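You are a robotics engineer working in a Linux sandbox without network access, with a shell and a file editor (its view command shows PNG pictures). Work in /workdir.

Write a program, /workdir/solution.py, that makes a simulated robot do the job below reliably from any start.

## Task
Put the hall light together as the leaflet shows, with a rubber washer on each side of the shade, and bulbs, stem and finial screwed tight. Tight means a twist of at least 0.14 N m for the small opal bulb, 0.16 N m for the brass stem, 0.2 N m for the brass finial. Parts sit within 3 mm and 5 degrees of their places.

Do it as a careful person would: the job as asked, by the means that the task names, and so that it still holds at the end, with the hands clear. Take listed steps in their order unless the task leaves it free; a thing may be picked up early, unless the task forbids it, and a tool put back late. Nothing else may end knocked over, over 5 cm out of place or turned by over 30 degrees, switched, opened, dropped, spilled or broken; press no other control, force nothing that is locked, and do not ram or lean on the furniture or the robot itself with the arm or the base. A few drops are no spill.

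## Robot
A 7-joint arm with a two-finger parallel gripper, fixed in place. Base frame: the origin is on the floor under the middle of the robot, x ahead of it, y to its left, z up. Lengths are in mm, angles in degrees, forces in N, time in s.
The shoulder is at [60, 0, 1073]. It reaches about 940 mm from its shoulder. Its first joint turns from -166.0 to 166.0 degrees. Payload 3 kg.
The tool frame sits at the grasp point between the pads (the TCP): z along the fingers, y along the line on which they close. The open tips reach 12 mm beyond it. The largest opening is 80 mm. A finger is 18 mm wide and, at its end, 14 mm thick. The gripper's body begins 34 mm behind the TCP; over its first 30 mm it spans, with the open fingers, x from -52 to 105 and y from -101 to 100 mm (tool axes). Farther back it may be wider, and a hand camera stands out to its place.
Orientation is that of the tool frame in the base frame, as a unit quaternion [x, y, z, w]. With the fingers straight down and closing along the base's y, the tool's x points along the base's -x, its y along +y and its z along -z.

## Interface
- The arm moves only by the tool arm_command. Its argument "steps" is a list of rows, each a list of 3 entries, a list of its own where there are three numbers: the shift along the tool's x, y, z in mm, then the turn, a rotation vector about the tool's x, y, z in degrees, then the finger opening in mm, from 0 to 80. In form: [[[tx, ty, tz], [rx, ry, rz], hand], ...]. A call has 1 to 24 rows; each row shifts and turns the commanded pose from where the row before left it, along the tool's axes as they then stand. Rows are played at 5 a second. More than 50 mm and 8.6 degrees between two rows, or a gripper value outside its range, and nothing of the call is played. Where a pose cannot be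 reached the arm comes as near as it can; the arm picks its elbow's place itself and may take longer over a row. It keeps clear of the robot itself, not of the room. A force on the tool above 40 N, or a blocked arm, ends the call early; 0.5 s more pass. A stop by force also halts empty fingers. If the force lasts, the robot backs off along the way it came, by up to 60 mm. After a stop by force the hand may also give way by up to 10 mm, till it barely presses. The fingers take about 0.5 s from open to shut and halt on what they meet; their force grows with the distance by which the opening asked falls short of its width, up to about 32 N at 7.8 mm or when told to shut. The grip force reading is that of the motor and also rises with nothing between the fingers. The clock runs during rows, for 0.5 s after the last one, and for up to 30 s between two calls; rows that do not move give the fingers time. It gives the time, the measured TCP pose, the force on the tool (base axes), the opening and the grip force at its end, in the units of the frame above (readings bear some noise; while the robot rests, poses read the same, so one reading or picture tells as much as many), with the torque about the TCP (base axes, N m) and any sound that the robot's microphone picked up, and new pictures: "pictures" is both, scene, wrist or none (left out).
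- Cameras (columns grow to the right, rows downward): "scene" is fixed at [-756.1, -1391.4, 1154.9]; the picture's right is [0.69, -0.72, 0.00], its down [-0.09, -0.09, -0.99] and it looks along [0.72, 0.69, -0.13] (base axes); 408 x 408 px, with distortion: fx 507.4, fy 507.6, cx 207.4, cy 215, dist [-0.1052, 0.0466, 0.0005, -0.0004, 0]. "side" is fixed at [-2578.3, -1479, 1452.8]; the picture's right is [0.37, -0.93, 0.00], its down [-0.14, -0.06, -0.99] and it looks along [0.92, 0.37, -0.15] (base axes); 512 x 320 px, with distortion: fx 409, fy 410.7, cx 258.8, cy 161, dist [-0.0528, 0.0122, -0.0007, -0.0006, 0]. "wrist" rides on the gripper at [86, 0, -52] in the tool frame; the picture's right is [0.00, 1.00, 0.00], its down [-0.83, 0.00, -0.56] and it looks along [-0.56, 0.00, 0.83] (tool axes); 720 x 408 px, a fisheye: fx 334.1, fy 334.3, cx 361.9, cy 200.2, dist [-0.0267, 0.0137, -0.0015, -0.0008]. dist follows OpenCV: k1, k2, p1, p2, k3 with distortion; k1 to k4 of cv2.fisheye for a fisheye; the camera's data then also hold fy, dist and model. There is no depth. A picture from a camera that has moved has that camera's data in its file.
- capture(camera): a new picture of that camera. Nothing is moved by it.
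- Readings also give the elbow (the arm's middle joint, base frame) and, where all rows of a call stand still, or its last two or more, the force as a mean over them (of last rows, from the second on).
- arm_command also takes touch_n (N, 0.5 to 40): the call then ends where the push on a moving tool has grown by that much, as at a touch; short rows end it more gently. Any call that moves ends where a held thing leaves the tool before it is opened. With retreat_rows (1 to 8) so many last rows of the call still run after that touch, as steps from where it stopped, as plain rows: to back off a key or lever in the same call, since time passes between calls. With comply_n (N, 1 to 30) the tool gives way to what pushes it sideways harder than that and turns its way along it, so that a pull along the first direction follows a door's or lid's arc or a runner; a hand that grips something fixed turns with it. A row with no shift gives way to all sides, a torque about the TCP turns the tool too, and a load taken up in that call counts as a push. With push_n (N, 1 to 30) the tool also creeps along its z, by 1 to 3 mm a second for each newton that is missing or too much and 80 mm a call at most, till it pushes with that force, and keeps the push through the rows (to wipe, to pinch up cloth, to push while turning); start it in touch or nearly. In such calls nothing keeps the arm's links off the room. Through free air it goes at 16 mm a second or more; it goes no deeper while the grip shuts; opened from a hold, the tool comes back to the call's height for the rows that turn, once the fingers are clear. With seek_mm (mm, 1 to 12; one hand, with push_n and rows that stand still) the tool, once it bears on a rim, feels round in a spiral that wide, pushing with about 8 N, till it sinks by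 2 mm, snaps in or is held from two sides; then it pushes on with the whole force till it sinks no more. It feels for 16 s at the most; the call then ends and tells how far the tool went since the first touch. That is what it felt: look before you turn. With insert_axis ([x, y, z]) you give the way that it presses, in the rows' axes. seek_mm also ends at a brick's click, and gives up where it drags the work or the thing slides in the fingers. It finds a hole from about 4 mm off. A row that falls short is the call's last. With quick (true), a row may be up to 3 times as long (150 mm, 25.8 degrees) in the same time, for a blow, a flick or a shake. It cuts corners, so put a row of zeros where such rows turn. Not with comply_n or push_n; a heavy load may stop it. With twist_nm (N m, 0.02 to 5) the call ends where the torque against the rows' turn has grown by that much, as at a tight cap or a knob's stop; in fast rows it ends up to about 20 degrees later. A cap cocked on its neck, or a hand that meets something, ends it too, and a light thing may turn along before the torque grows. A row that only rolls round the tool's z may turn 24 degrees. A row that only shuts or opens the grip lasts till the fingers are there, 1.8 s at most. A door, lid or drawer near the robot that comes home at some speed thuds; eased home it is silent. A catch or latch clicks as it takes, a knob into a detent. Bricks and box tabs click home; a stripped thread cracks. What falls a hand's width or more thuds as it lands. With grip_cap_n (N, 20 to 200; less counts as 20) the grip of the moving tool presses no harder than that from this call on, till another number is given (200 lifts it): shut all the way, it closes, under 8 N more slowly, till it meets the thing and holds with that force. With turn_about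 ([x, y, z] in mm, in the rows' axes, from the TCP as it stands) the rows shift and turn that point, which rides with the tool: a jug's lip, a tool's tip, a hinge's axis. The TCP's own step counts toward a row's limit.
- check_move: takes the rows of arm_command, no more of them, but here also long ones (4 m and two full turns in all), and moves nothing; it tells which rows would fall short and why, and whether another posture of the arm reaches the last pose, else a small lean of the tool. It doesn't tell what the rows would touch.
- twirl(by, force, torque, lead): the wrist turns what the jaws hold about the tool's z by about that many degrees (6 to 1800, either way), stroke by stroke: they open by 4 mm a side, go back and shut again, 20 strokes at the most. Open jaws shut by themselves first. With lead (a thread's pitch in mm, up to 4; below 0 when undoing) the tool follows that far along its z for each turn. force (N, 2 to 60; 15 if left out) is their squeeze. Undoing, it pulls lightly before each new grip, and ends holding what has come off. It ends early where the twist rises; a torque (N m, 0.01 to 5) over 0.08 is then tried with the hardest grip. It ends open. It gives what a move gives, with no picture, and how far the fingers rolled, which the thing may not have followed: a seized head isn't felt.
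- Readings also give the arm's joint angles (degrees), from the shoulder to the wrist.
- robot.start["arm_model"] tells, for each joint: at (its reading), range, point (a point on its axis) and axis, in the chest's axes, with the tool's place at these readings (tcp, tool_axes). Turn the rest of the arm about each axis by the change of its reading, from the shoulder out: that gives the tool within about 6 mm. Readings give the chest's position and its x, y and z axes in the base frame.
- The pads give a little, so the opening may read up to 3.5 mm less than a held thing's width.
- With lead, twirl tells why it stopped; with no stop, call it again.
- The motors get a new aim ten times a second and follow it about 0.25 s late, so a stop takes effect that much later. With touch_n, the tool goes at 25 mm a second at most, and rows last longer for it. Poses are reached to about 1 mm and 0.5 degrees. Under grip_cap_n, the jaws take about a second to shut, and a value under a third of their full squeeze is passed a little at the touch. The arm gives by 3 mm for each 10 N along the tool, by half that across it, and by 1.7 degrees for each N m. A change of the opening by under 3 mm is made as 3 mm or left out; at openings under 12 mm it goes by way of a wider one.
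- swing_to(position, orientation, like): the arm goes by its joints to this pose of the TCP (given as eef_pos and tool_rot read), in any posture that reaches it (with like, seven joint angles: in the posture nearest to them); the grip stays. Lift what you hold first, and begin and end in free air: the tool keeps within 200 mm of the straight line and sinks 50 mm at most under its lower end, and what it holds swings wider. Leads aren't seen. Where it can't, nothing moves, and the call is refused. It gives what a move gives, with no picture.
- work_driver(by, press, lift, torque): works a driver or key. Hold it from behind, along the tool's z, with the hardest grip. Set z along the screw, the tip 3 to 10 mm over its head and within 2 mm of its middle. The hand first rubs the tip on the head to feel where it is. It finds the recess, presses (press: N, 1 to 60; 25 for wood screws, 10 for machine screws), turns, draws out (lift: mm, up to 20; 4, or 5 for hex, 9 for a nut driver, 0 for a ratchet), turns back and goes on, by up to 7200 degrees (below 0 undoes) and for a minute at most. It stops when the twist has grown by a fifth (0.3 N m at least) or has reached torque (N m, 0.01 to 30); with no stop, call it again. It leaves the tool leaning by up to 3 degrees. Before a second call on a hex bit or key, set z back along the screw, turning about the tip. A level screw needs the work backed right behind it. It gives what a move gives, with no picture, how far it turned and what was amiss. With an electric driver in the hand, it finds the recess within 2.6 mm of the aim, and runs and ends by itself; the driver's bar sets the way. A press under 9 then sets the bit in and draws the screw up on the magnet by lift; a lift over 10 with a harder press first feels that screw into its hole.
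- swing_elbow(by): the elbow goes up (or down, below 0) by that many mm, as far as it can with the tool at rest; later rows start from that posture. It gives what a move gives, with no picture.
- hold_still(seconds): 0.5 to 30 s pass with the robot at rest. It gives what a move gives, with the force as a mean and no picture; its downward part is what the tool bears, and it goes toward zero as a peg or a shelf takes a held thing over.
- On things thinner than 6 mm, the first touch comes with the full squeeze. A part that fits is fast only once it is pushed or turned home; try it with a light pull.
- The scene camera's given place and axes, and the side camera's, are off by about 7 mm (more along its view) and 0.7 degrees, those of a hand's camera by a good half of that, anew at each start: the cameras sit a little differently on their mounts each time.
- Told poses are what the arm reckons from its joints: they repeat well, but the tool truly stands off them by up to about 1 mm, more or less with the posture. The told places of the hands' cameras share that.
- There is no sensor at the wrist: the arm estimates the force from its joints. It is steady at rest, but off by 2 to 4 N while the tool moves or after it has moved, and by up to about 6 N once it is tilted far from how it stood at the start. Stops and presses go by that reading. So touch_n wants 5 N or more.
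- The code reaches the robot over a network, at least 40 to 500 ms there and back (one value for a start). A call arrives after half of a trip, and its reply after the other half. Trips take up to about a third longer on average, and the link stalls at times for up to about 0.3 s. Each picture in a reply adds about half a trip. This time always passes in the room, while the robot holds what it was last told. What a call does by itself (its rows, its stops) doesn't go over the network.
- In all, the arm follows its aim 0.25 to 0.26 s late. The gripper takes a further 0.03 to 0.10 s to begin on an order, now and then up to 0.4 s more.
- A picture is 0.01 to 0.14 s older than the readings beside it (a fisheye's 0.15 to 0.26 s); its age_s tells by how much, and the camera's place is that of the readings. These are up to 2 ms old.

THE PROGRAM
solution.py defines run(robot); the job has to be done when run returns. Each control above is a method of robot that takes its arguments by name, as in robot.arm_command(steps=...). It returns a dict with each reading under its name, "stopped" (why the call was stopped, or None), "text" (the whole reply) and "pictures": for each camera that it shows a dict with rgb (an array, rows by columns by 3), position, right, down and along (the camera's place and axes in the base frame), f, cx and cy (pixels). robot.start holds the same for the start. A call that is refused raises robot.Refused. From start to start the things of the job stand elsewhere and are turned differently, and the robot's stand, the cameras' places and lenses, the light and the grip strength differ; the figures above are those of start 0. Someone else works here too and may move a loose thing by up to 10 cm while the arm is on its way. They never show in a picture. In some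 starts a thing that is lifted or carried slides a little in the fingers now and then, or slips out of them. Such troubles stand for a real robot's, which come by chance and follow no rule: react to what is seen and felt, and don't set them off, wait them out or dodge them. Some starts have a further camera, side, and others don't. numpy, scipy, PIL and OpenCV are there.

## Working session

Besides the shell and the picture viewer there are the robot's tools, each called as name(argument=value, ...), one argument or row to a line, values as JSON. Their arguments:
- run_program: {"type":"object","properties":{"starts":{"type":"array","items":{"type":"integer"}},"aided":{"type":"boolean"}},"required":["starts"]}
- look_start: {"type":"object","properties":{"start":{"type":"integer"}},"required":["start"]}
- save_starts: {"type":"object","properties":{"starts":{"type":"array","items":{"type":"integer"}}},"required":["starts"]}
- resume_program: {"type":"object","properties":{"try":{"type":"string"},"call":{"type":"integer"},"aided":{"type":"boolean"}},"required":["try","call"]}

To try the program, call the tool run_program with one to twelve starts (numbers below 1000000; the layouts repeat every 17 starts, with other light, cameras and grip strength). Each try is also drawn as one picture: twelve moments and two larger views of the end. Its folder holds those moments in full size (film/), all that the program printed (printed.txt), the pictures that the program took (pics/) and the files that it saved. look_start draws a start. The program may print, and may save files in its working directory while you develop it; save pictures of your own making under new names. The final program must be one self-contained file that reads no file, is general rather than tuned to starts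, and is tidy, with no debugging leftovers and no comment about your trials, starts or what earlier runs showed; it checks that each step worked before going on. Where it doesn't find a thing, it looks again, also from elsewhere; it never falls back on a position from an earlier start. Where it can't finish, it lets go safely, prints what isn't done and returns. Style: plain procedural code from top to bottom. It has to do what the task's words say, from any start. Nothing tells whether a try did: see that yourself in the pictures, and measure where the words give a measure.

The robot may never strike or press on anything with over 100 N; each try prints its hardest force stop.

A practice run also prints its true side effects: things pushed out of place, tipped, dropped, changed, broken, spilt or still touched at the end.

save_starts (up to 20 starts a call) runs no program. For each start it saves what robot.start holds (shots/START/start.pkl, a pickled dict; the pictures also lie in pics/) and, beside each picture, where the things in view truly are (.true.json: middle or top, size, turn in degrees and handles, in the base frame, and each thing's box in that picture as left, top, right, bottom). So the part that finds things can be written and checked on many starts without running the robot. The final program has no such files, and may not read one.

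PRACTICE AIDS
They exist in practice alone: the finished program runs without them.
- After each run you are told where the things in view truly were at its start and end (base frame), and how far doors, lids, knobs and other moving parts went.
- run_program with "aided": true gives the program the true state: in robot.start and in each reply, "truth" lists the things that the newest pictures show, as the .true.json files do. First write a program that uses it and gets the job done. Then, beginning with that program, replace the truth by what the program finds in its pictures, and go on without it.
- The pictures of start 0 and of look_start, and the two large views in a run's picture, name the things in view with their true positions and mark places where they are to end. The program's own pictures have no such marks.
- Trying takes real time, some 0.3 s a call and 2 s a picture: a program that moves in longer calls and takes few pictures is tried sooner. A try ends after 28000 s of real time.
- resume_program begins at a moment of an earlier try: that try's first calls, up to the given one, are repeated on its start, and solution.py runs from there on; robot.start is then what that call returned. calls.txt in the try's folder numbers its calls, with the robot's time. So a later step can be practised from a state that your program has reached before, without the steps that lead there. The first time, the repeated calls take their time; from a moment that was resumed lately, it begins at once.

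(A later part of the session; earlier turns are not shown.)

```bash
cd /workdir && cat src/10_base.py src/20_vision.py src/30_arm.py
```

```text
"""Assemble the hall light: bulbs, stem, washer, shade, washer, trim disc, finial.

All parts are bodies of revolution. A pose is a pair (foot, axis): the middle of the end that
finally points down, and the unit vector from there along the part. Lengths are in mm.
"""
from types import SimpleNamespace

import cv2
import numpy as np
from scipy.linalg import block_diag
from scipy.spatial.transform import Rotation

UP = np.array([0.0, 0.0, 1.0])

# colour: its class in pictures. likeness: how well pictures must match it to count as fitted. wobble: by how many
# degrees pictures may misjudge its axis. middle: the height of the middle of its bulk. rests: the slopes of its
# axis at rest. profile: its outline as (radius, height) from the foot.
PARTS = {
    "shade": dict(colour="white", likeness=0.45, wobble=3, middle=55, rests=(90,), profile=[
        (0, 0), (94.7, 0), (94.7, 48), (80, 54), (80, 90), (54, 95), (54, 103), (26, 106), (26, 118), (0, 118)]),
    "bulb": dict(colour="white", likeness=0.45, wobble=5, middle=56, rests=(13, 90), profile=[
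        (0, 0), (5, 0), (12.3, 4.5), (12.3, 20), (13.2, 21), (14.4, 27), (17.3, 34), (20.8, 42), (23, 49),
        (23.5, 56), (22.2, 64), (17.6, 72), (9.3, 77.8), (0, 79.8)]),
    "stem": dict(colour="brass", likeness=0.15, wobble=3, middle=102, rests=(6, 90), profile=[
        (0, 0), (3.8, 0), (4.9, 1.2), (4.9, 96), (14.8, 96), (14.8, 108), (4.9, 108), (4.9, 140.5), (3.5, 142),
        (0, 142)]),
    "disc": dict(colour="brass", likeness=0.35, wobble=10, middle=3.5, rests=(90, 45), profile=[
        (0, 0), (21.8, 0), (21.8, 7), (15, 9.7), (6, 11), (0, 11)]),
    "finial": dict(colour="brass", likeness=0.23, wobble=8, middle=6, rests=(90, -21), profile=[
        (0, 0), (13.3, 0), (13.3, 12), (9, 15.5), (5, 18), (5, 21), (7.3, 25), (4.8, 29.5), (0, 32)]),
    "washer": dict(colour="black", likeness=0.25, wobble=10, middle=2, rests=(90, 45), profile=[
        (0, 0), (15.9, 0), (15.9, 4), (0, 4)]),
    "pan": dict(colour="brass", middle=10, profile=[
        (0, 0), (114.3, 0), (115.6, 3), (115.6, 7.5), (112, 14), (104, 22.7), (0, 22.7)]),
}

# Ways to grip each part, the best first: at which height, how wide it is there, how far the fingers open
# for it, how far beyond the TCP it may be held, how far from square the fingers may close on it, and
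# whether that grip is good for fitting the part or only for moving it. A leaning hand reaches a low part only
# with the pads' lower corner, so far aside. On rubber the fingers shut only part of the way, so that it stays round.
GRIPS = {
    "shade": [dict(height=112, width=52, gape=66, depths=(7,), skew=0, fits=True)],
    "bulb": [dict(height=56, width=47, gape=58, depths=(1, 6), skew=15, fits=True),
             dict(height=56, width=47, gape=80, depths=(1, 9), skew=48, fits=False)],
    "stem": [dict(height=102, width=30, gape=41, depths=(3, 6, 9), skew=0, fits=True),
             dict(height=126, width=10, gape=24, depths=(4, 8), skew=0, fits=True),
             dict(height=72, width=10, gape=24, depths=(5, 9), skew=0, fits=False),
             dict(height=45, width=10, gape=24, depths=(5, 9), skew=0, fits=False),
             dict(height=20, width=10, gape=24, depths=(2, 5, 9), skew=0, fits=False)],
    "disc": [dict(height=3.5, width=44, gape=55, depths=(6, 8, 10), skew=0, fits=True),
             dict(height=3.5, width=44, gape=55, depths=(10, 11.3), skew=0, fits=False, aside=5.5)],
    "finial": [dict(height=6, width=27, gape=38, depths=(4, 7.5, 10), skew=0, fits=True),
               dict(height=6, width=27, gape=38, depths=(8, 10), skew=0, fits=False, aside=5)],
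    "washer": [dict(height=2, width=32, gape=43, depths=(7, 9, 10.8), skew=0, fits=True, shut=27),
               dict(height=2, width=32, gape=43, depths=(11, 11.8), skew=0, fits=False, shut=27, aside=6)],
}

# Parts that topple to rest may be let go aslant: the slopes of the axis, with what speaks against each.
TOPPLES = {"finial": {90: 0, 70: 0.4, 55: 1, 45: 2.5, -21: 9}, "disc": {90: 0, 60: 1, 40: 2, -25: 9},
           "washer": {90: 0, 60: 1}}

# The leaflet's steps. seat: where the foot ends, in the pan's frame. Heights of the foot over the seat: looks, where
# the held part is looked at; mouth, where it meets its hole or the stem; stand, where it is let go. For screwed
# parts, thread is the pitch, the torque that counts as tight (N m) and the TCP's height over the foot while turning.
STEPS = [
    dict(name="left bulb", kind="bulb", seat=(0, 45, 13.5), looks=(52,), mouth=34, stand=24.5,
         thread=(3.6, 0.14, 56)),
    dict(name="right bulb", kind="bulb", seat=(0, -45, 13.5), looks=(52,), mouth=34, stand=24.5,
         thread=(3.6, 0.14, 56)),
    dict(name="stem", kind="stem", seat=(0, 0, 10), looks=(100, 40), mouth=22, stand=14, thread=(1.0, 0.16, 111)),
    dict(name="lower washer", kind="washer", seat=(0, 0, 118), looks=(170,), mouth=152, stand=118, thread=None),
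    dict(name="shade", kind="shade", seat=(0, 0, 8), looks=(166,), mouth=38, stand=8, thread=None),
    dict(name="upper washer", kind="washer", seat=(0, 0, 126), looks=(170,), mouth=152, stand=126, thread=None),
    dict(name="trim disc", kind="disc", seat=(0, 0, 130), looks=(170,), mouth=152, stand=130, thread=None),
    dict(name="finial", kind="finial", seat=(0, 0, 141), looks=(170,), mouth=152, stand=146, thread=(1.0, 0.2, 14)),
]
SHADE_HOLE = 114
ATTEMPTS = 8

# The holes of the first three steps in the pan's frame: the middle of the mouth and its radius.
HOLES = [(np.array([0.0, 45.0, 34.0]), 13.2), (np.array([0.0, -45.0, 34.0]), 13.2), (np.array([0.0, 0.0, 22.0]), 5.1)]
LABEL = np.array([-55.0, 0.0, 4.0])
PLATE_RADIUS, PLATE_HEIGHT = 99, 5

# The board in the frame that the pan has at first: x away from the robot, y to the left.
BOARD_SPAN = ((-200, 140), (-420, 420))
BOARD_THICKNESS = 12

# Upright cylinders as (x, y, radius, height): the board's rings, tube and pegs, and what stands in the pan.
TUBE = (70, 185, 12, 35)
BOARD_POSTS = [(-130, 190, 21, 16), (-130, 275, 21, 16), TUBE, (70, 275, 12, 8), (70, 275, 4, 26),
               (-30, 190, 8, 8), (-30, 190, 4, 20), (-30, 260, 8, 8), (-30, 260, 4, 20)]
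PAN_POSTS = [(0, 0, 116, 12), (0, 0, 110, 23), (0, 0, PLATE_RADIUS, PLATE_HEIGHT),
             (0, 45, 19, 34), (0, -45, 19, 34), (0, 0, 10, 22)]

# The hand camera in the tool frame; the columns are its right, down and viewing directions.
CAMERA_AT = np.array([86.5, 0.0, -52.0])
CAMERA_AXES = np.array([[0, -0.8268, -0.5625], [1, 0, 0], [0, -0.5625, 0.8268]])

# Boxes around the hand as (x, y, z) spans in the tool frame; the fingers' y counts from the pad's face.
HAND_BOXES = [((-24, 24), (-104, 104), (-60, -32)), ((-33, 33), (-104, 104), (-105, -60)),
              ((-54, -28), (-19, 19), (-84, -40)), ((25, 85), (-14, 14), (-102, -66)),
              ((76, 106), (-17, 17), (-88, -44)), ((106, 121), (-17, 17), (-88, -54)),
              ((-60, 60), (-60, 60), (-260, -105))]
FINGER_BOXES = [((-9, 9), (0, 14), (-8, 12)), ((-10, 10), (2, 22), (-18, -8)), ((-11, 11), (8, 32), (-40, -18))]

job = SimpleNamespace(aim=(np.zeros(3), np.eye(3)), hand=80.0, mount=np.zeros(6), heights=None,
                      fitted=[], loose=[], held=None, failed=[], decoys=[], turned=0.0)


# ---------------------------------------------------------------- geometry

def unit(v):
    v = np.asarray(v, float)
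    return v / (np.linalg.norm(v, axis=-1, keepdims=True) + 1e-12)


def turn(rotvec):
    return Rotation.from_rotvec(rotvec, degrees=True).as_matrix()


def heading(azimuth, elevation=0.0):
    a, e = np.broadcast_arrays(np.radians(azimuth), np.radians(elevation))
    return np.stack([np.cos(a) * np.cos(e), np.sin(a) * np.cos(e), np.sin(e)], -1)


def azimuth_of(v):
    return np.degrees(np.arctan2(v[..., 1], v[..., 0]))


def angle_between(a, b):
    return np.degrees(np.arccos(np.clip(np.sum(unit(a) * unit(b), -1), -1, 1)))


def turn_onto(a, b):
    """The least rotation that takes direction a to direction b."""
    return turn(unit(np.cross(a, b) + [0, 1e-9, 0]) * angle_between(a, b)[..., None])


def frame(z, x):
    """Axes with the given z, and with x as near to the given one as can be."""
    z = unit(z)
    x = unit(x - z * (z @ x))
    return np.column_stack([x, np.cross(z, x), z])


def frame_about(axis):
    return frame(axis, np.eye(3)[np.argmin(np.abs(axis))])


def radius_at(kind, height):
    r, h = np.array(PARTS[kind]["profile"], float).T
    return np.interp(height, h + 1e-4 * np.arange(len(h)), r, left=-1, right=-1)


def surface(kind, pose, step):
    """Points on a part, ring by ring, at most about one step apart."""
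    foot, axis = pose
    profile = np.array(PARTS[kind]["profile"], float)
    rings = np.vstack([np.linspace(a, b, int(np.linalg.norm(b - a) / step) + 1, endpoint=False)
                       for a, b in zip(profile, profile[1:])] + [profile[-1]])
    count = max(16, int(2 * np.pi * profile[:, 0].max() / step))
    circle = heading(np.arange(count) * 360 / count) @ frame_about(axis).T
    return foot + rings[:, 1, None, None] * axis + rings[:, 0, None, None] * circle


def middle_of(kind, pose):
    return pose[0] + PARTS[kind]["middle"] * pose[1]


def in_tool(hand, pose):
    return (pose[0] - hand[0]) @ hand[1], pose[1] @ hand[1]


def in_room(hand, local):
    return hand[0] + hand[1] @ local[0], hand[1] @ local[1]


def on_pan(spot):
    return job.pan + turn(job.pan_yaw * UP) @ spot


def placed(step, height):
    """The pose of a step's part over its seat, with the foot at this height."""
    return on_pan([*step["seat"][:2], height]), UP


def fitted_parts():
    return [(step["kind"], (on_pan(step["seat"]), UP)) for step in job.fitted]


def resting(kind, floor, axis):
    """The pose with this axis that touches a level floor and has its middle over the given spot."""
    foot = floor - PARTS[kind]["middle"] * axis * [1, 1, 0]
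    r, h = np.array(PARTS[kind]["profile"], float).T
    return foot - UP * np.min(h * axis[2] - r * np.hypot(*axis[:2])), axis


# ---------------------------------------------------------------- pictures

def aim_view(view, mount):
    """Put the camera where it really is: its told place plus the error of its mount."""
    view["eye"] = view["told_eye"] + view["told_axes"] @ mount[:3]
    view["axes"] = view["told_axes"] @ turn(mount[3:])


def project(view, points):
    q = (points - view["eye"]) @ view["axes"]
    r = np.hypot(q[..., 0], q[..., 1]) + 1e-9
    t = np.minimum(np.arctan2(r, q[..., 2]), 1.45)
    k = view["dist"]
    scale = t * (1 + t ** 2 * (k[0] + t ** 2 * (k[1] + t ** 2 * (k[2] + t ** 2 * k[3])))) / r
    return np.stack([view["cx"] + view["f"] * scale * q[..., 0], view["cy"] + view["fy"] * scale * q[..., 1]], -1)


def sample(image, pixels):
    flat = pixels.reshape(-1, 2).astype(np.float32)
    padded = np.concatenate([flat, np.zeros((-len(flat) % 512, 2), np.float32)]).reshape(-1, 512, 2)
    values = cv2.remap(image, padded, None, cv2.INTER_LINEAR).reshape((-1,) + image.shape[2:])
    return values[:len(flat)].reshape(pixels.shape[:-1] + image.shape[2:])


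def box_corners(x, y, z):
    return np.array([(a, b, c) for a in x for b in y for c in z], float)


def hull(view, points):
    """A mask of the pixels that these points enclose."""
    corners = cv2.convexHull(np.round(4 * project(view, points.reshape(-1, 3))).astype(np.int32))
    return cv2.fillConvexPoly(np.zeros(view["rgb"].shape[:2], np.uint8), corners, 1, shift=2)


def clear_mask(view, opening):
    """1 where the picture shows the room rather than the hand or the lens's dark rim."""
    mask = np.zeros(view["rgb"].shape[:2], np.uint8)
    cv2.circle(mask, (int(view["cx"]), int(view["cy"])), int(1.05 * view["f"]), 1, -1)
    mask[:2] = mask[-2:] = 0
    for side in (-1, 1):
        def box(x, y, z):
            return box_corners(x, side * (opening / 2 + np.array(y)), z)
        pad = box((-10, 10), (-1, 15), (-10, 13))
        link = np.vstack([box((-10, 10), (2, 15), (-8,)), box((-12, 12), (8, 31), (-25, -40))])
        body = box_corners((-20, 25), (side * 20, side * 100), (-33, -40))
        for solid in (pad, link, body):
            mask &= 1 - hull(view, view["tcp"] + solid @ view["rot"].T)
    return mask.astype(np.float32)


def make_view(picture, tcp, rot, opening):
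    view = {key: picture[key] for key in ("f", "fy", "cx", "cy", "dist")}
    axes = np.column_stack([picture[key] for key in ("right", "down", "along")])
    view.update(told_eye=np.array(picture["position"], float), told_axes=Rotation.from_matrix(axes).as_matrix(),
                tcp=tcp, rot=rot, rgb=cv2.GaussianBlur(picture["rgb"].astype(np.float32), (0, 0), 0.6))
    aim_view(view, job.mount)
    view["clear"] = view["free"] = clear_mask(view, opening)
    view["things"] = fitted_parts() + ([(job.held.kind, in_room((tcp, rot), job.held.local))] if job.held else [])
    classify(view)
    return view


def ramp(x, zero, one):
    return np.clip((x - zero) / (one - zero), 0, 1).astype(np.float32)


def classify(view):
    """Sort pixels by warmth (yellow over blue), which shadows hardly change."""
    red, green, blue = np.moveaxis(view["rgb"] + 4, 2, 0)
    warmth = np.log((red + green) / 2 / blue)
    light = (red + green + blue) / 3
    clear = view["clear"] > 0
    woody = clear & (warmth > 0.22) & (warmth < 0.65) & (light > 70)
    bluish = clear & (warmth > -0.55) & (warmth < -0.15) & (light > 60)
    wood = np.median(warmth[woody]) if woody.sum() > 3000 else 0.4
    bench = np.median(warmth[bluish]) if bluish.sum() > 3000 else wood - 0.68
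    level = np.median(light[woody]) if woody.sum() > 3000 else 160
    grey = wood - 0.5 * (wood - bench)
    neutral = ramp(warmth, wood - 0.08, grey + 0.08) * ramp(warmth, bench + 0.08, grey - 0.14)
    view["white"] = neutral * ramp(light, 0.3 * level, 0.5 * level)
    view["black"] = ramp(warmth, wood - 0.08, grey + 0.05) * ramp(light, 0.6 * level, 0.45 * level)
    view["brass"] = ramp(warmth, wood + 0.15, wood + 0.45)
    view["warm"] = ramp(warmth, grey + 0.05, wood)
    view["dark"] = (1.5 * np.log(255 / light)).astype(np.float32)


# ---------------------------------------------------------------- fitting outlines to pictures

def outline(kind, pose, view):
    """Points on a part's outline as the view sees it, with their outward normals."""
    foot, axis = pose
    profile = np.array(PARTS[kind]["profile"], float)
    axes = frame(axis, view["eye"] - foot + 1e-6)
    eye = (view["eye"] - foot) @ axes
    gap = max(0.6, 2.5 * np.linalg.norm(eye) / view["f"])
    sides = np.diff(profile, axis=0)
    facing = unit(sides[:, ::-1] * [1, -1])
    points, normals = [], []

    def around(radial, axial, phi):
        return np.column_stack(np.broadcast_arrays(radial * np.cos(phi), radial * np.sin(phi), axial))

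    for i, ((r, h), (nr, nh)) in enumerate(zip(profile, facing)):
        lean = nr * r + nh * (h - eye[2])
        if abs(lean) < abs(nr) * eye[0]:
            count = max(1, int(np.linalg.norm(sides[i]) / gap))
            along = profile[i] + np.outer((np.arange(count) + 0.5) / count, sides[i])
            for phi in np.arccos(lean / (nr * eye[0])) * np.array([[1.0], [-1.0]]):
                points.append(around(along[:, 0], along[:, 1], phi))
                normals.append(np.repeat(around(nr, nh, phi), count, 0))
        if i:
            phi = np.arange(0, 2 * np.pi, gap / r)
            ring, one, two = around(r, h, phi), around(*facing[i - 1], phi), around(nr, nh, phi)
            a, b = np.sum(one * (ring - eye), 1), np.sum(two * (ring - eye), 1)
            points.append(ring[a * b < 0])
            normals.append(unit(np.abs(b)[:, None] * one + np.abs(a)[:, None] * two)[a * b < 0])
    points, normals = np.vstack(points), np.vstack(normals)
    reach = np.linspace(-1, 1, 90)[:, None, None] * min(profile[-1, 1] + 2 * profile[:, 0].max(), 130)
    rays = points + 0.4 * normals + reach * unit(points - eye)
    outer = ~(np.hypot(rays[..., 0], rays[..., 1]) < radius_at(kind, rays[..., 2])).any(0)
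    return foot + points[outer] @ axes.T, normals[outer] @ axes.T


def rim(centre, radius, view, axis=UP):
    """Points on a circle, with the normals that point outward in the picture."""
    axes = frame_about(axis)
    radial = heading(np.arange(0, 360, 7.5)) @ axes.T
    points = centre + radius * radial
    normals = unit(np.cross(np.cross(axis, radial), points - view["eye"]))
    return points, normals * np.sign(np.sum(normals * radial, 1))[:, None]


def hidden(view, points, kind):
    """Which points lie behind fitted or held parts of other kinds."""
    behind = np.zeros(len(points), bool)
    rays = points + np.linspace(0.004, 0.9, 120)[:, None, None] * (view["eye"] - points)
    for other, (foot, axis) in view["things"]:
        if other != kind:
            local = (rays - foot) @ frame_about(axis)
            behind |= (np.hypot(local[..., 0], local[..., 1]) < radius_at(other, local[..., 2])).any(0)
    return behind


def find_edges(view, points, normals, colour, reach, any_edge=0.0):
    """Search along the normals for where the colour ends: (spots, weights, in view, mm per pixel).

    any_edge (0 to 1) lets an edge count that has the same colour class on both sides.
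    """
    size = np.linalg.norm(points - view["eye"], axis=1) / view["f"]
    steps = np.arange(-reach - 2, reach + 2.1, 0.5)
    pixels = project(view, points[:, None] + normals[:, None] * (size[:, None] * steps)[..., None])
    share, rgb, clear = (sample(view[key], pixels) for key in (colour, "rgb", "clear"))
    slope = np.linalg.norm(rgb[:, 3:-5] - rgb[:, 5:-3], axis=2)
    drop = np.maximum(share[:, :-8] - share[:, 8:], any_edge * ramp(slope, 2, 8))
    drop *= clear[:, :-8] * clear[:, 8:] > 0.9
    steps = steps[4:-4]
    score = drop * slope * np.exp(-0.5 * (steps / reach) ** 2)
    rows, best = np.arange(len(points)), np.clip(score.argmax(1), 1, len(steps) - 2)
    a, b, c = (score[rows, best + k] for k in (-1, 0, 1))
    shift = steps[best] + 0.25 * np.clip((c - a) / np.maximum(2 * b - a - c, 1e-6), -1, 1)
    weights = ramp(drop[rows, best], 0.1, 0.5) * (b >= np.maximum(a, c))
    return points + normals * (size * shift)[:, None], weights, clear[:, clear.shape[1] // 2] > 0.9, size


def fit_part(kind, pose, views, slack=8 * np.eye(3), lean=20.0, reaches=(10, 7, 5, 3, 2.5, 2), any_edge=0.0,
             pivot=None):
    """Move a pose until the part's outline lies on the pictures' edges.

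    The columns of slack (mm) and lean (degrees) say how far the given pose may be off at the height pivot,
    or else at the part's middle. Returns the pose and the share of the outline in view that found an edge.
    """
    pivot, any_edge = pivot or PARTS[kind]["middle"], 0.4 if camouflaged(kind, pose) else any_edge
    middle0, axis0 = pose[0] + pivot * pose[1], pose[1]
    middle, axis, quality = middle0, axis0, 0.0
    stiffness = 3 * np.linalg.inv(block_diag(slack @ slack.T, lean ** 2, lean ** 2, 0.15 ** 2))
    for reach in reaches:
        across = frame_about(axis)[:, :2]
        rows, misses, weights, seen = [], [], [], 0
        for view in views:
            points, normals = outline(kind, (middle - pivot * axis, axis), view)
            spots, weight, visible, size = find_edges(view, points, normals, PARTS[kind]["colour"], reach, any_edge)
            visible &= ~hidden(view, points, kind)
            lever = np.radians(np.cross(points - middle, normals) @ across)
            rows.append(np.column_stack([normals / size[:, None], lever / size[:, None], np.ones(len(size))]))
            misses.append(np.sum((spots - points) * normals, 1) / size)
            weights.append(weight * visible)
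            seen += visible.sum()
        rows, misses, weights = np.vstack(rows), np.concatenate(misses), np.concatenate(weights)
        if seen < 20:
            return pose, 0.0
        back = np.concatenate([middle0 - middle, np.degrees(np.cross(axis, axis0) @ across), [0]])
        step = np.zeros(6)
        for _ in range(6):
            trust = weights / (1 + ((misses - rows @ step) / (0.35 * reach)) ** 2) ** 2
            step = np.linalg.solve((rows.T * trust) @ rows + stiffness, (rows.T * trust) @ misses + stiffness @ back)
        middle, axis = middle + step[:3], turn(across @ step[3:5]) @ axis
        quality = np.sum(weights * (np.abs(misses - rows @ step) < 1.3)) / seen
    return (middle - pivot * axis, axis), quality


# ---------------------------------------------------------------- the arm

SHOULDER = np.array([60.0, 0.0, 1073.0])
FINGERS_DOWN = np.diag([-1.0, 1.0, -1.0])


def tool_axes(lean, yaw):
    """Fingers down, turned by yaw about the vertical, then tipped by the level rotation vector lean."""
    return turn(lean) @ turn(np.multiply.outer(yaw, UP)) @ FINGERS_DOWN


def lean_and_yaw(tcp, rot):
    """The inverse of tool_axes, with the yaw on the branch that the last joint can reach."""
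    lean = unit(np.cross(-UP, rot[..., 2])) * angle_between(-UP, rot[..., 2])[..., None]
    yaw = azimuth_of(-(turn(-lean) @ rot)[..., 0])
    outward = azimuth_of(tcp - SHOULDER)
    return lean, outward + (yaw - outward + 135) % 360 - 135


def upright(tcp, roll):
    """Fingers down, with the camera rolled by that much from the robot's side of the hand."""
    return tool_axes(np.zeros(3), azimuth_of(tcp - SHOULDER) + roll)


def path_through(poses, mm=40.0, degrees=7.5):
    """The poses one row apart that lead from the first given pose through the others."""
    path = []
    for (tcp0, rot0), (tcp1, rot1) in zip(poses, poses[1:]):
        (lean0, yaw0), (lean1, yaw1) = lean_and_yaw(tcp0, rot0), lean_and_yaw(tcp1, rot1)
        swing = np.hypot(np.linalg.norm(lean1 - lean0), yaw1 - yaw0)
        count = int(np.ceil(max(np.linalg.norm(tcp1 - tcp0) / mm, swing / degrees, 1e-3)))
        for s in np.arange(1, count + 1) / count:
            path.append((tcp0 + s * (tcp1 - tcp0), tool_axes(lean0 + s * (lean1 - lean0), yaw0 + s * (yaw1 - yaw0))))
    return path


def rows_for(start, path):
    rows = []
    for (tcp0, rot0), (tcp1, rot1) in zip([start] + path, path):
        spin = Rotation.from_matrix(rot0.T @ rot1).as_rotvec(degrees=True)
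        rows.append([((tcp1 - tcp0) @ rot0).tolist(), spin.tolist(), float(job.hand)])
    return rows


def read(reply, stopped=False):
    """Keep a reply's readings, and let them draw job.aim, the estimate of the commanded pose, after them."""
    job.reply, job.opening = reply, reply["opening"]
    job.tcp = np.array(reply["eef_pos"], float)
    job.rot = Rotation.from_quat(reply["tool_rot"]).as_matrix()
    gap, spin = job.tcp - job.aim[0], Rotation.from_matrix(job.rot @ job.aim[1].T).as_rotvec(degrees=True)
    stopped = stopped or reply["stopped"] or np.linalg.norm(gap) > 8
    job.aim = (job.aim[0] + gap * (1 if stopped else 0.3), turn(spin * (1 if spin @ spin > 4 else 0.3)) @ job.aim[1])
    return not stopped


def move(*poses, mm=40.0, degrees=7.5, rest=0, **options):
    """Go through the poses, then stand for so many rows. Returns False where it was stopped or fell short."""
    path = path_through([job.aim, *poses], mm, degrees)
    path += (path or [job.aim])[-1:] * rest
    while path:
        batch, path = path[:24], path[24:]
        rows = rows_for(job.aim, batch)
        job.aim = batch[-1]
        if not read(job.robot.arm_command(steps=rows, **options)):
            return False
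    return True


def shift(offset, **options):
    return move((job.aim[0] + offset, job.aim[1]), **options)


def fingers(opening, **options):
    job.hand = min(opening, 80.0)
    move(rest=2, **options)


def look():
    """A picture from the hand camera; the arm must have come to rest."""
    reply = job.robot.capture(camera="wrist")
    return make_view(reply["pictures"]["wrist"], job.tcp, job.rot, job.opening)


def forward(joints):
    """Tool poses for rows of joint angles, with the joints' axes and a point on each."""
    model = job.robot.start["arm_model"]
    rot = np.tile(np.eye(3), (len(joints), 1, 1))
    origin = np.tile(np.array(job.robot.start["chest position"], float), (len(joints), 1))
    axes, points = [], []
    for i in range(7):
        axis, point = unit(model["axis"][i]), np.array(model["point"][i])
        spin, angle = np.cross(np.eye(3), axis), np.radians(joints[:, i, None, None] - model["at"][i])
        axes.append(rot @ axis)
        points.append(origin + rot @ point)
        rot = rot @ (np.eye(3) + np.sin(angle) * spin + (1 - np.cos(angle)) * (spin @ spin))
        origin = points[-1] - rot @ point
    tool = Rotation.from_matrix(np.array(model["tool_axes"]).T).as_matrix()
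    return origin + rot @ np.array(model["tcp"]), rot @ tool, np.stack(axes, 1), np.stack(points, 1)


def postures(poses):
    """Elbow-up joint angles for tool poses, and by how many mm each falls short."""
    tcp, rot = (np.array(column) for column in zip(*poses))
    joints = np.tile([0.0, 25.0, 0.0, 110.0, 0.0, 45.0, 0.0], (len(poses), 1))
    joints[:, 0] = azimuth_of(tcp - SHOULDER)
    joints[:, 6] = joints[:, 0] - lean_and_yaw(tcp, rot)[1]
    for _ in range(24):
        at, facing, axes, points = forward(joints)
        error = np.hstack([tcp - at, 100 * np.cross(facing, rot, axis=1).sum(2)])
        rates = np.concatenate([np.cross(axes, at[:, None] - points), 200 * axes], 2)
        rates[:, 2] = 0
        normal = rates @ rates.transpose(0, 2, 1) + 100 * np.eye(7)
        step = np.degrees(np.linalg.solve(normal, rates @ error[..., None])[..., 0])
        joints += step / np.maximum(1, np.abs(step).max(1, keepdims=True) / 20)
        joints[:, 3] = np.maximum(joints[:, 3], 27)
    return joints, np.linalg.norm(error, axis=1)


def strain(poses):
    """For each tool pose, 0 where the arm takes it with ease, 10 and more where it should not try."""
    joints, short = postures(poses)
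    elbow, twist, bend, roll = joints[:, 3:].T
    excess = np.array([(45 - elbow) / 10, (elbow - 160) / 4, (np.abs(twist) - 70) / 14, (14 - bend) / 6,
                       (roll - 70) / 10, (-175 - roll) / 8, (short - 1) / 0.5])
    return np.minimum(np.sum(np.maximum(excess, 0) ** 2, 0), 100)


def raise_elbow():
    """Twirling and long moves wind the elbow aside; lift the hand into free air and swing the elbow back up."""
    if abs(job.reply["joint angles"][2]) > 30:
        shift(70 * UP)
        tcp, rot = job.aim
        try:
            read(job.robot.swing_to(position=tcp.tolist(), orientation=Rotation.from_matrix(rot).as_quat().tolist(),
                                    like=postures([job.aim])[0][0].tolist()))
        except job.robot.Refused:
            read(job.robot.swing_elbow(by=100))
```

```bash
cd /workdir && cat src/40_pan.py src/50_parts.py
```

```text
# ---------------------------------------------------------------- finding the pan and the board

# Where the pan is looked at from, as (the hand's roll, its pitch, its height).
PAN_STATIONS = ((90, 35, 160), (170, 0, 150), (170, 30, 170), (110, 0, 125), (30, 0, 125), (-55, 0, 125),
                (-40, 30, 160))


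def top_views(views, points, colours):
    """For each colour class, how much of it the views agree on at these points of a level grid."""
    totals, weights = np.zeros((len(colours),) + points.shape[:-1], np.float32), 1e-4
    for view in views:
        pixels = project(view, points)
        ray = view["eye"] - points
        weight = sample(view["free"], pixels) * (300 * ray[..., 2] / np.sum(ray * ray, -1)) ** 2
        totals += [weight * sample(view[colour], pixels) for colour in colours]
        weights = weights + weight
    return (totals / weights).astype(np.float32)


def level_grid(x, y, z=0.0):
    return np.stack(np.broadcast_arrays(*np.meshgrid(x, y, indexing="ij"), z), -1).astype(np.float32)


def matching(image, pattern):
    return cv2.filter2D(image, -1, pattern.astype(np.float32), borderType=cv2.BORDER_CONSTANT)


def spot_pan(views, heights):
    """The best place for a brass ring of the pan's size, and how well it fits."""
    radius = np.linalg.norm(level_grid(np.arange(-144, 145, 4), np.arange(-144, 145, 4)), axis=2)
    ring, outside, inside, plate = (mask / mask.sum() for mask in (
        abs(radius - 107) < 7, abs(radius - 131) < 9, abs(radius - 81) < 11, radius < 90))
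    best, place = 0.0, None
    for height in heights:
        grid = level_grid(np.arange(-200, 1050, 4), np.arange(-950, 950, 4), height + 12)
        brass, white = top_views(views, grid, ("brass", "white"))
        score = matching(brass, ring - outside - inside) * ramp(matching(white, plate), 0, 0.4)
        if score.max() > best:
            best, place = score.max(), grid[np.unravel_index(score.argmax(), score.shape)] - 12 * UP
    return place, best


def spot_sockets(views, centre):
    """The turn of the pan that puts its sockets on dark spots and its label on a yellow one."""
    yaws = np.arange(0.0, 360.0, 2.0)
    patch = level_grid([-5, 0, 5], [-5, 0, 5]).reshape(-1, 3)

    def seen(colour, spot):
        points = centre + (spot + patch) @ turn(np.outer(yaws, UP)).transpose(0, 2, 1)
        return top_views(views, points, (colour,))[0].mean(1)

    sockets = sum(seen("dark", spot) for spot, _ in HOLES[len(job.fitted):2])
    return yaws[np.argmax(sockets + seen("brass", LABEL))]


def pan_lines(view, centre, axes, done):
    """The edges that tell where the pan is after so many steps.

    Each is (points, normals, colour, worth, kind, the spot in the pan's frame that they go round).
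    """
    points, normals = outline("pan", (centre, UP), view)
    lines = [(points[::4], normals[::4], "brass", 0.15, "pan", UP)]
    for spot, radius in HOLES[done:]:
        lines.append((*rim(centre + axes @ spot, radius, view), "dark", radius / 13, "pan", spot))
    for step in STEPS[:done]:
        if step["kind"] in ("stem", "disc"):
            points, normals = outline(step["kind"], (centre + step["seat"], UP), view)
            high = points[:, 2] > centre[2] + 100
            lines.append((points[high], normals[high], "brass", 1.0, step["kind"], UP))
    return lines


def fit_pan(views, centre, yaw, done, slack, reaches=(10, 7, 5, 3, 2, 2)):
    """Fit the pan's edges. slack says how far its centre, its turn and, if given, the camera's mount may be off.

    Returns the centre, the turn, the mount and the share of the edges in view that were found.
    """
    start = np.concatenate([centre, [yaw], job.mount])
    slack = np.append(slack, [1e-3] * (10 - len(slack)))
    state, quality = start, 0.0

    def misses(state):
        rows = []
        for view, spot, around, pixels, normals, _ in edges:
            aim_view(view, state[4:])
            rows.append(np.sum((project(view, state[:3] + turn(state[3] * UP) @ spot + around) - pixels) * normals, 1))
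        return np.concatenate(rows)

    for reach in reaches:
        axes, edges, seen = turn(state[3] * UP), [], 0
        for view in views:
            aim_view(view, state[4:])
            for points, normals, colour, worth, kind, spot in pan_lines(view, state[:3], axes, done):
                if len(points):
                    spots, weights, visible, _ = find_edges(view, points, normals, colour, reach)
                    worth = worth * (visible & ~hidden(view, points, kind))
                    across = unit(project(view, points + normals) - project(view, points))
                    around = points - state[:3] - axes @ spot
                    edges.append((view, spot, around, project(view, spots), across, worth * weights))
                    seen += worth.sum()
        weights = np.concatenate([edge[-1] for edge in edges])
        for _ in range(4):
            now = misses(state)
            rates = np.column_stack([(misses(state + 0.01 * step) - now) / 0.01 for step in np.eye(10)])
            trust = weights / (1 + (now / (0.4 * reach)) ** 2) ** 2
            state = state - np.linalg.solve((rates.T * trust) @ rates + np.diag(3 / slack ** 2),
                                            (rates.T * trust) @ now + 3 * (state - start) / slack ** 2)
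        quality = (np.sum(weights * (np.abs(misses(state)) < 1.3)) + 4) / (seen + 4)
    return state[:3], state[3], state[4:], quality


def track_pan(views, done, slack):
    """Follow small shifts of the pan. Returns False where it isn't near its last place."""
    centre, yaw, _, quality = fit_pan(views, job.pan, job.pan_yaw, done, (slack, slack, 0.05, slack))
    if quality > 0.35:
        job.pan, job.pan_yaw = centre, yaw
    return quality > 0.35


def watching(target, rot, height):
    """The pose with these tool axes, this high over the target, that has it in the middle of the picture."""
    tcp, ray = target - rot @ CAMERA_AT, rot @ CAMERA_AXES[:, 2]
    return tcp + ray * (target[2] + height - tcp[2]) / ray[2], rot


def travel(goal):
    for _ in range(2):
        if move(*([goal] if job.heights is None else plan_route(goal)), rest=2):
            return
        if job.reply["stopped"]:
            raise RuntimeError(f"the arm was stopped on its way ({job.reply['stopped']})")
    raise RuntimeError("the arm falls short of a pose")


def look_from(pose):
    travel(pose)
    return look()


def glimpse_pan(views):
    """Roughly where the pan is; the arm looks around until the pictures show it well."""
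    heights = SHOULDER[2] - np.arange(220, 441, 20)
    centre, score = spot_pan(views, heights)
    for azimuth in (20, -25, -65, 60):
        if score < 0.55:
            tcp = SHOULDER + 400 * heading(azimuth)
            views = views + [look_from((tcp, upright(tcp, 0)))]
            centre, score = spot_pan(views, heights)
    if score < 0.3:
        raise RuntimeError("the pan is nowhere to be seen")
    return centre


def find_pan():
    """Find the pan, and learn from several sides of it how the camera really sits on the hand."""
    first = make_view(job.robot.start["pictures"]["wrist"], job.tcp, job.rot, job.opening)
    for views, rolls in (([first], (0, 70)), ([], (30, 100)), ([], (-30, 40))):
        centre = glimpse_pan(views)
        views = [look_from(watching(centre, upright(centre, roll), 250)) for roll in rolls]
        centre, score = spot_pan(views, centre[2] + np.arange(-40, 41, 8))
        if score < 0.3:
            continue
        centre, yaw, _, _ = fit_pan(views, centre, spot_sockets(views, centre), 0, (30, 30, 0.05, 20), (10, 7, 5))
        poses = [watching(centre, upright(centre, roll) @ turn([0, pitch, 0]), height)
                 for roll, pitch, height in PAN_STATIONS]
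        views += [look_from(pose) for pose, cost in zip(poses, strain(poses)) if cost < 3]
        slack, reaches = (30, 30, 20, 20, 4, 4, 8, 0.5, 0.5, 0.5), (28, 20, 14, 10, 7, 5, 3, 2, 2)
        centre, yaw, mount, quality = fit_pan(views, centre, yaw, 0, slack, reaches)
        if quality > 0.7:
            job.pan, job.pan_yaw, job.mount = centre, yaw, mount
            job.board, job.board_axes = centre, turn(yaw * UP)
            return
    raise RuntimeError("the pan's sockets can't be made out")


def overview(stations=((-250, -200, 0), (-250, 110, 0), (-250, 300, 20), (-40, 130, 90), (-40, -110, 90))):
    """Pictures from high above; a station is the camera's place on the board and the way that it faces."""
    raise_elbow()
    views, job.hand = [], 80.0
    for a, b, facing in stations:
        yaw = azimuth_of(job.board_axes[:, 0]) + facing
        out = job.board + job.board_axes @ [a, b, 0] + CAMERA_AT[0] * heading(yaw) - SHOULDER
        tcp = SHOULDER + heading(azimuth_of(out)) * np.clip(np.hypot(*out[:2]), 330, 700) + (out[2] + 270) * UP
        views.append(look_from((tcp, tool_axes(np.zeros(3), yaw))))
    return views


def find_pan_again():
    views = overview()
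    centre, score = spot_pan(views, [job.pan[2]])
    if score < 0.3:
        raise RuntimeError("the pan is nowhere to be seen")
    yaw = spot_sockets(views, centre) if len(job.fitted) < 2 else job.pan_yaw
    job.pan, job.pan_yaw, _, _ = fit_pan(views, centre, yaw, len(job.fitted), (30, 30, 0.05, 5))


# ---------------------------------------------------------------- finding the loose parts

def silhouette(view, kind, pose):
    rings = surface(kind, pose, 12)
    return np.max([hull(view, rings[i:i + 2]) for i in range(len(rings) - 1)], axis=0)


def bare_plate(view):
    """A mask of the pan's white plate between its rim and its sockets."""
    def circles(x, y, radius, *heights):
        return hull(view, np.array([on_pan([x, y, z]) + radius * heading(np.arange(0, 360, 10)) for z in heights]))

    mask = circles(0, 0, PLATE_RADIUS - 2, PLATE_HEIGHT) & circles(0, 0, PLATE_RADIUS, 23)
    for x, y, radius, top in PAN_POSTS[3:]:
        mask &= 1 - circles(x, y, radius + 1, PLATE_HEIGHT, top)
    return mask


def explain(views, things):
    """Take the pixels of known things out of the search for others."""
    for view in views:
        for kind, pose in things:
            view["free"] = view["free"] * (1 - cv2.dilate(silhouette(view, kind, pose), np.ones((5, 5))))


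def prepare(views, things, inside=False):
    """Ready views for a search; with inside, also of the pan's plate or of the shade that covers it.

    Beside the board there is no wood, so any warm colour may be brass there.
    """
    edge = box_points(np.array([*BOARD_SPAN, (-BOARD_THICKNESS, 0)]) + [-4, 4], 20)
    for view in views:
        beside = 1 - hull(view, job.board + edge @ job.board_axes.T)
        view["brass"], view["free"] = np.maximum(view["brass"], beside * view["warm"]), view["clear"]
    explain(views, things)
    if inside:
        shade = dict(fitted_parts()).get("shade")
        for view in views:
            bare = silhouette(view, "shade", shade) if shade else bare_plate(view)
            view["free"] = np.maximum(view["free"], view["clear"] * bare)
        explain(views, [thing for thing in fitted_parts() if not shade or PARTS[thing[0]]["colour"] != "white"])


def in_pan(points):
    return np.linalg.norm((points - job.pan)[..., :2], axis=-1) < PLATE_RADIUS


def camouflaged(kind, pose):
    """Whether the part is white on white, so that only its edges tell."""
    return kind == "bulb" and in_pan(middle_of(kind, pose))


def evidence(kind, pose, views):
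    """How much more of the part's colour there is inside its silhouettes than just around them."""
    sums = np.zeros((2, 3))
    for view in views:
        mask = silhouette(view, kind, pose)
        inside = cv2.erode(mask, np.ones((3, 3))) > 0
        around = cv2.dilate(mask, np.ones((11, 11))) > cv2.dilate(mask, np.ones((3, 3)))
        for row, region in zip(sums, (inside, around)):
            free = view["free"][region]
            row += [np.sum(free * view[PARTS[kind]["colour"]][region]), free.sum(), view["clear"][region].sum()]
    inside, around = sums[:, 0] / (sums[:, 1] + 20)
    return (inside - (0 if camouflaged(kind, pose) else 0.6) * around) * ramp(sums[0, 1] / (sums[0, 2] + 1), 0.15, 0.5)


def on_board(points):
    return (points - job.board) @ job.board_axes


def floor_under(points):
    """The height of the board, of the bench beside it, of the pan's plate or of the shade that covers it."""
    a, b, _ = np.moveaxis(on_board(points), -1, 0)
    beside = (a < BOARD_SPAN[0][0]) | (a > BOARD_SPAN[0][1]) | (abs(b) > BOARD_SPAN[1][1])
    floor = job.board[2] - BOARD_THICKNESS * beside + PLATE_HEIGHT * in_pan(points)
    shade = dict(fitted_parts()).get("shade")
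    if shade:
        r, h = np.array(PARTS["shade"]["profile"][:1:-1], float).T
        out = np.linalg.norm((points - shade[0])[..., :2], axis=-1)
        floor = np.where(out < r[-1], shade[0][2] + np.interp(out, r + 1e-4 * np.arange(len(r)), h), floor)
    return floor


def rating(kind, fit, views):
    """How well a fitted pose is borne out by the pictures, and by having something to rest on."""
    points = surface(kind, fit[0], 6)
    gap = np.min(points[..., 2] - floor_under(points))
    excess = max(-gap - 2, gap - (10 if kind in ("washer", "disc") else 4), 0)
    edges = fit[1] ** 2 if camouflaged(kind, fit[0]) else fit[1]
    return edges * evidence(kind, fit[0], views) * (0.5 + 0.5 * np.exp(-(excess / 5) ** 2))


def seeds(kind, views, count, near=None, step=2.5):
    """Rough poses at which the views show something of this part's colour and shape."""
    if near is None:
        flat = level_grid(np.arange(-330, 260, step), np.arange(-560, 600, step))
        allowed = flat[..., 0] > BOARD_SPAN[0][0] - (0 if kind == "shade" else 70)
    else:
        flat = level_grid(*[np.arange(-200, 200, step)] * 2)
        allowed = np.linalg.norm(flat, axis=2) < 45
        flat = flat + on_board(near) * [1, 1, 0]
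    grid = job.board + flat @ job.board_axes.T
    grid[..., 2] = np.maximum(floor_under(grid), job.board[2])
    # A patch of colour too large for a brass part is something else, and its folds and shadows deceive.
    clutter = cv2.blur(top_views(views, grid, ("brass",))[0], (28, 28)) > 0.55
    allowed &= cv2.dilate(np.uint8(clutter), np.ones((45, 45))) == 0
    poses, scores, maps = [], [], {}
    for slope in PARTS[kind]["rests"]:
        for azimuth in (0,) if slope == 90 else range(0, 360, 9 if kind == "stem" else 30):
            pose = resting(kind, np.zeros(3), heading(azimuth, slope))
            points = surface(kind, pose, 2).reshape(-1, 3)
            half = int(np.abs(points[:, :2]).max() / step) + 7
            mask = np.zeros((2 * half + 1, 2 * half + 1), np.uint8)
            mask[tuple(np.round(points[:, :2] / step + half).astype(int).T)] = 1
            band = cv2.dilate(mask, np.ones((9, 9))) - cv2.dilate(mask, np.ones((3, 3)))
            for floor in (-12, -2, 8):
                height = round((floor + middle_of(kind, pose)[2]) / 2) * 2
                if height not in maps:
                    maps[height] = top_views(views, grid + height * UP, (PARTS[kind]["colour"],))[0]
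                score = matching(maps[height], mask / mask.sum() - band / band.sum()) * allowed
                peaks = (score >= cv2.dilate(score, np.ones((15, 15)))) & (score > max(0.12, 0.4 * score.max()))
                axis = job.board_axes @ heading(azimuth, slope)
                poses += [(spot + floor * UP, axis) for spot in grid[peaks]]
                scores += list(score[peaks])
    chosen, size = [], 0.6 * PARTS[kind]["profile"][-1][1] + 20
    for spot, axis in (poses[i] for i in np.argsort(scores)[::-1]):
        others = [other for place, other in chosen if np.linalg.norm(place - spot) < size]
        if len(chosen) < count and len(others) < 5 and all(angle_between(axis, other) > 55 for other in others):
            chosen.append((spot, axis))
    return [resting(kind, *seed) for seed in chosen]


def bulbs_in_pan(views, slope):
    """Rough poses of bulbs that lie at this slope on the pan's white plate, told by the round edge of the globe."""
    height = middle_of("bulb", resting("bulb", np.zeros(3), heading(0, slope)))[2]
    grid = job.pan + level_grid(*[np.arange(-84, 85, 3)] * 2, PLATE_HEIGHT + height)
    score = np.zeros(grid.shape[:2], np.float32)
    for view in views:
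        ray = unit(grid - view["eye"])[:, :, None]
        ring = unit(np.cross(ray, heading(np.arange(0, 360, 12))))
        inner, outer = (project(view, grid[:, :, None] + radius * ring) for radius in (21, 26))
        contrast = np.linalg.norm(sample(view["rgb"], inner) - sample(view["rgb"], outer), axis=3)
        score += np.mean(ramp(contrast, 5, 30) * sample(view["white"], inner), 2) * sample(view["free"], inner).mean(2)
    score *= (score >= cv2.dilate(score, np.ones((13, 13)))) & (score > 0)
    spots = grid.reshape(-1, 3)[np.argsort(-score.ravel())[:min(3, np.count_nonzero(score))]] - height * UP
    return [resting("bulb", spot, heading(azimuth, slope)) for spot in spots for azimuth in range(0, 360, 30)]


def find_parts(kind, views, wanted, guess=None, thorough=False):
    """Up to so many loose parts of one kind, the surest first; with a guessed pose, only around that."""
    lies, (count, least) = len(PARTS[kind]["rests"]) > 1, (48, 0.12) if thorough else (12, 0.25)
    reaches = (20, 14, 9, 6, 4, 2) if kind == "shade" else (8, 6, 4, 3, 2)
    if guess is None:
        starts = seeds(kind, views, wanted * count if lies else 4)
        starts += bulbs_in_pan(views, 13) + bulbs_in_pan(views, 30) if kind == "bulb" else []
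    else:
        starts, reaches = [guess] + seeds(kind, views, 5, middle_of(kind, guess)), (12,) + reaches
    fits = [fit_part(kind, start, views, lean=12 if lies else 3, reaches=reaches) for start in starts]
    found = []
    for _ in range(wanted):
        scores = np.array([rating(kind, fit, views) for fit in fits])
        doubts = [sum(np.linalg.norm(middle_of(kind, fit[0]) - spot) < 30 for spot in job.decoys) for fit in fits]
        if np.any(scores > least):
            found.append(fits.pop(np.argmax(scores * (scores > least) * 0.5 ** np.array(doubts)))[0])
            explain(views, [(kind, found[-1])])
    return found
```

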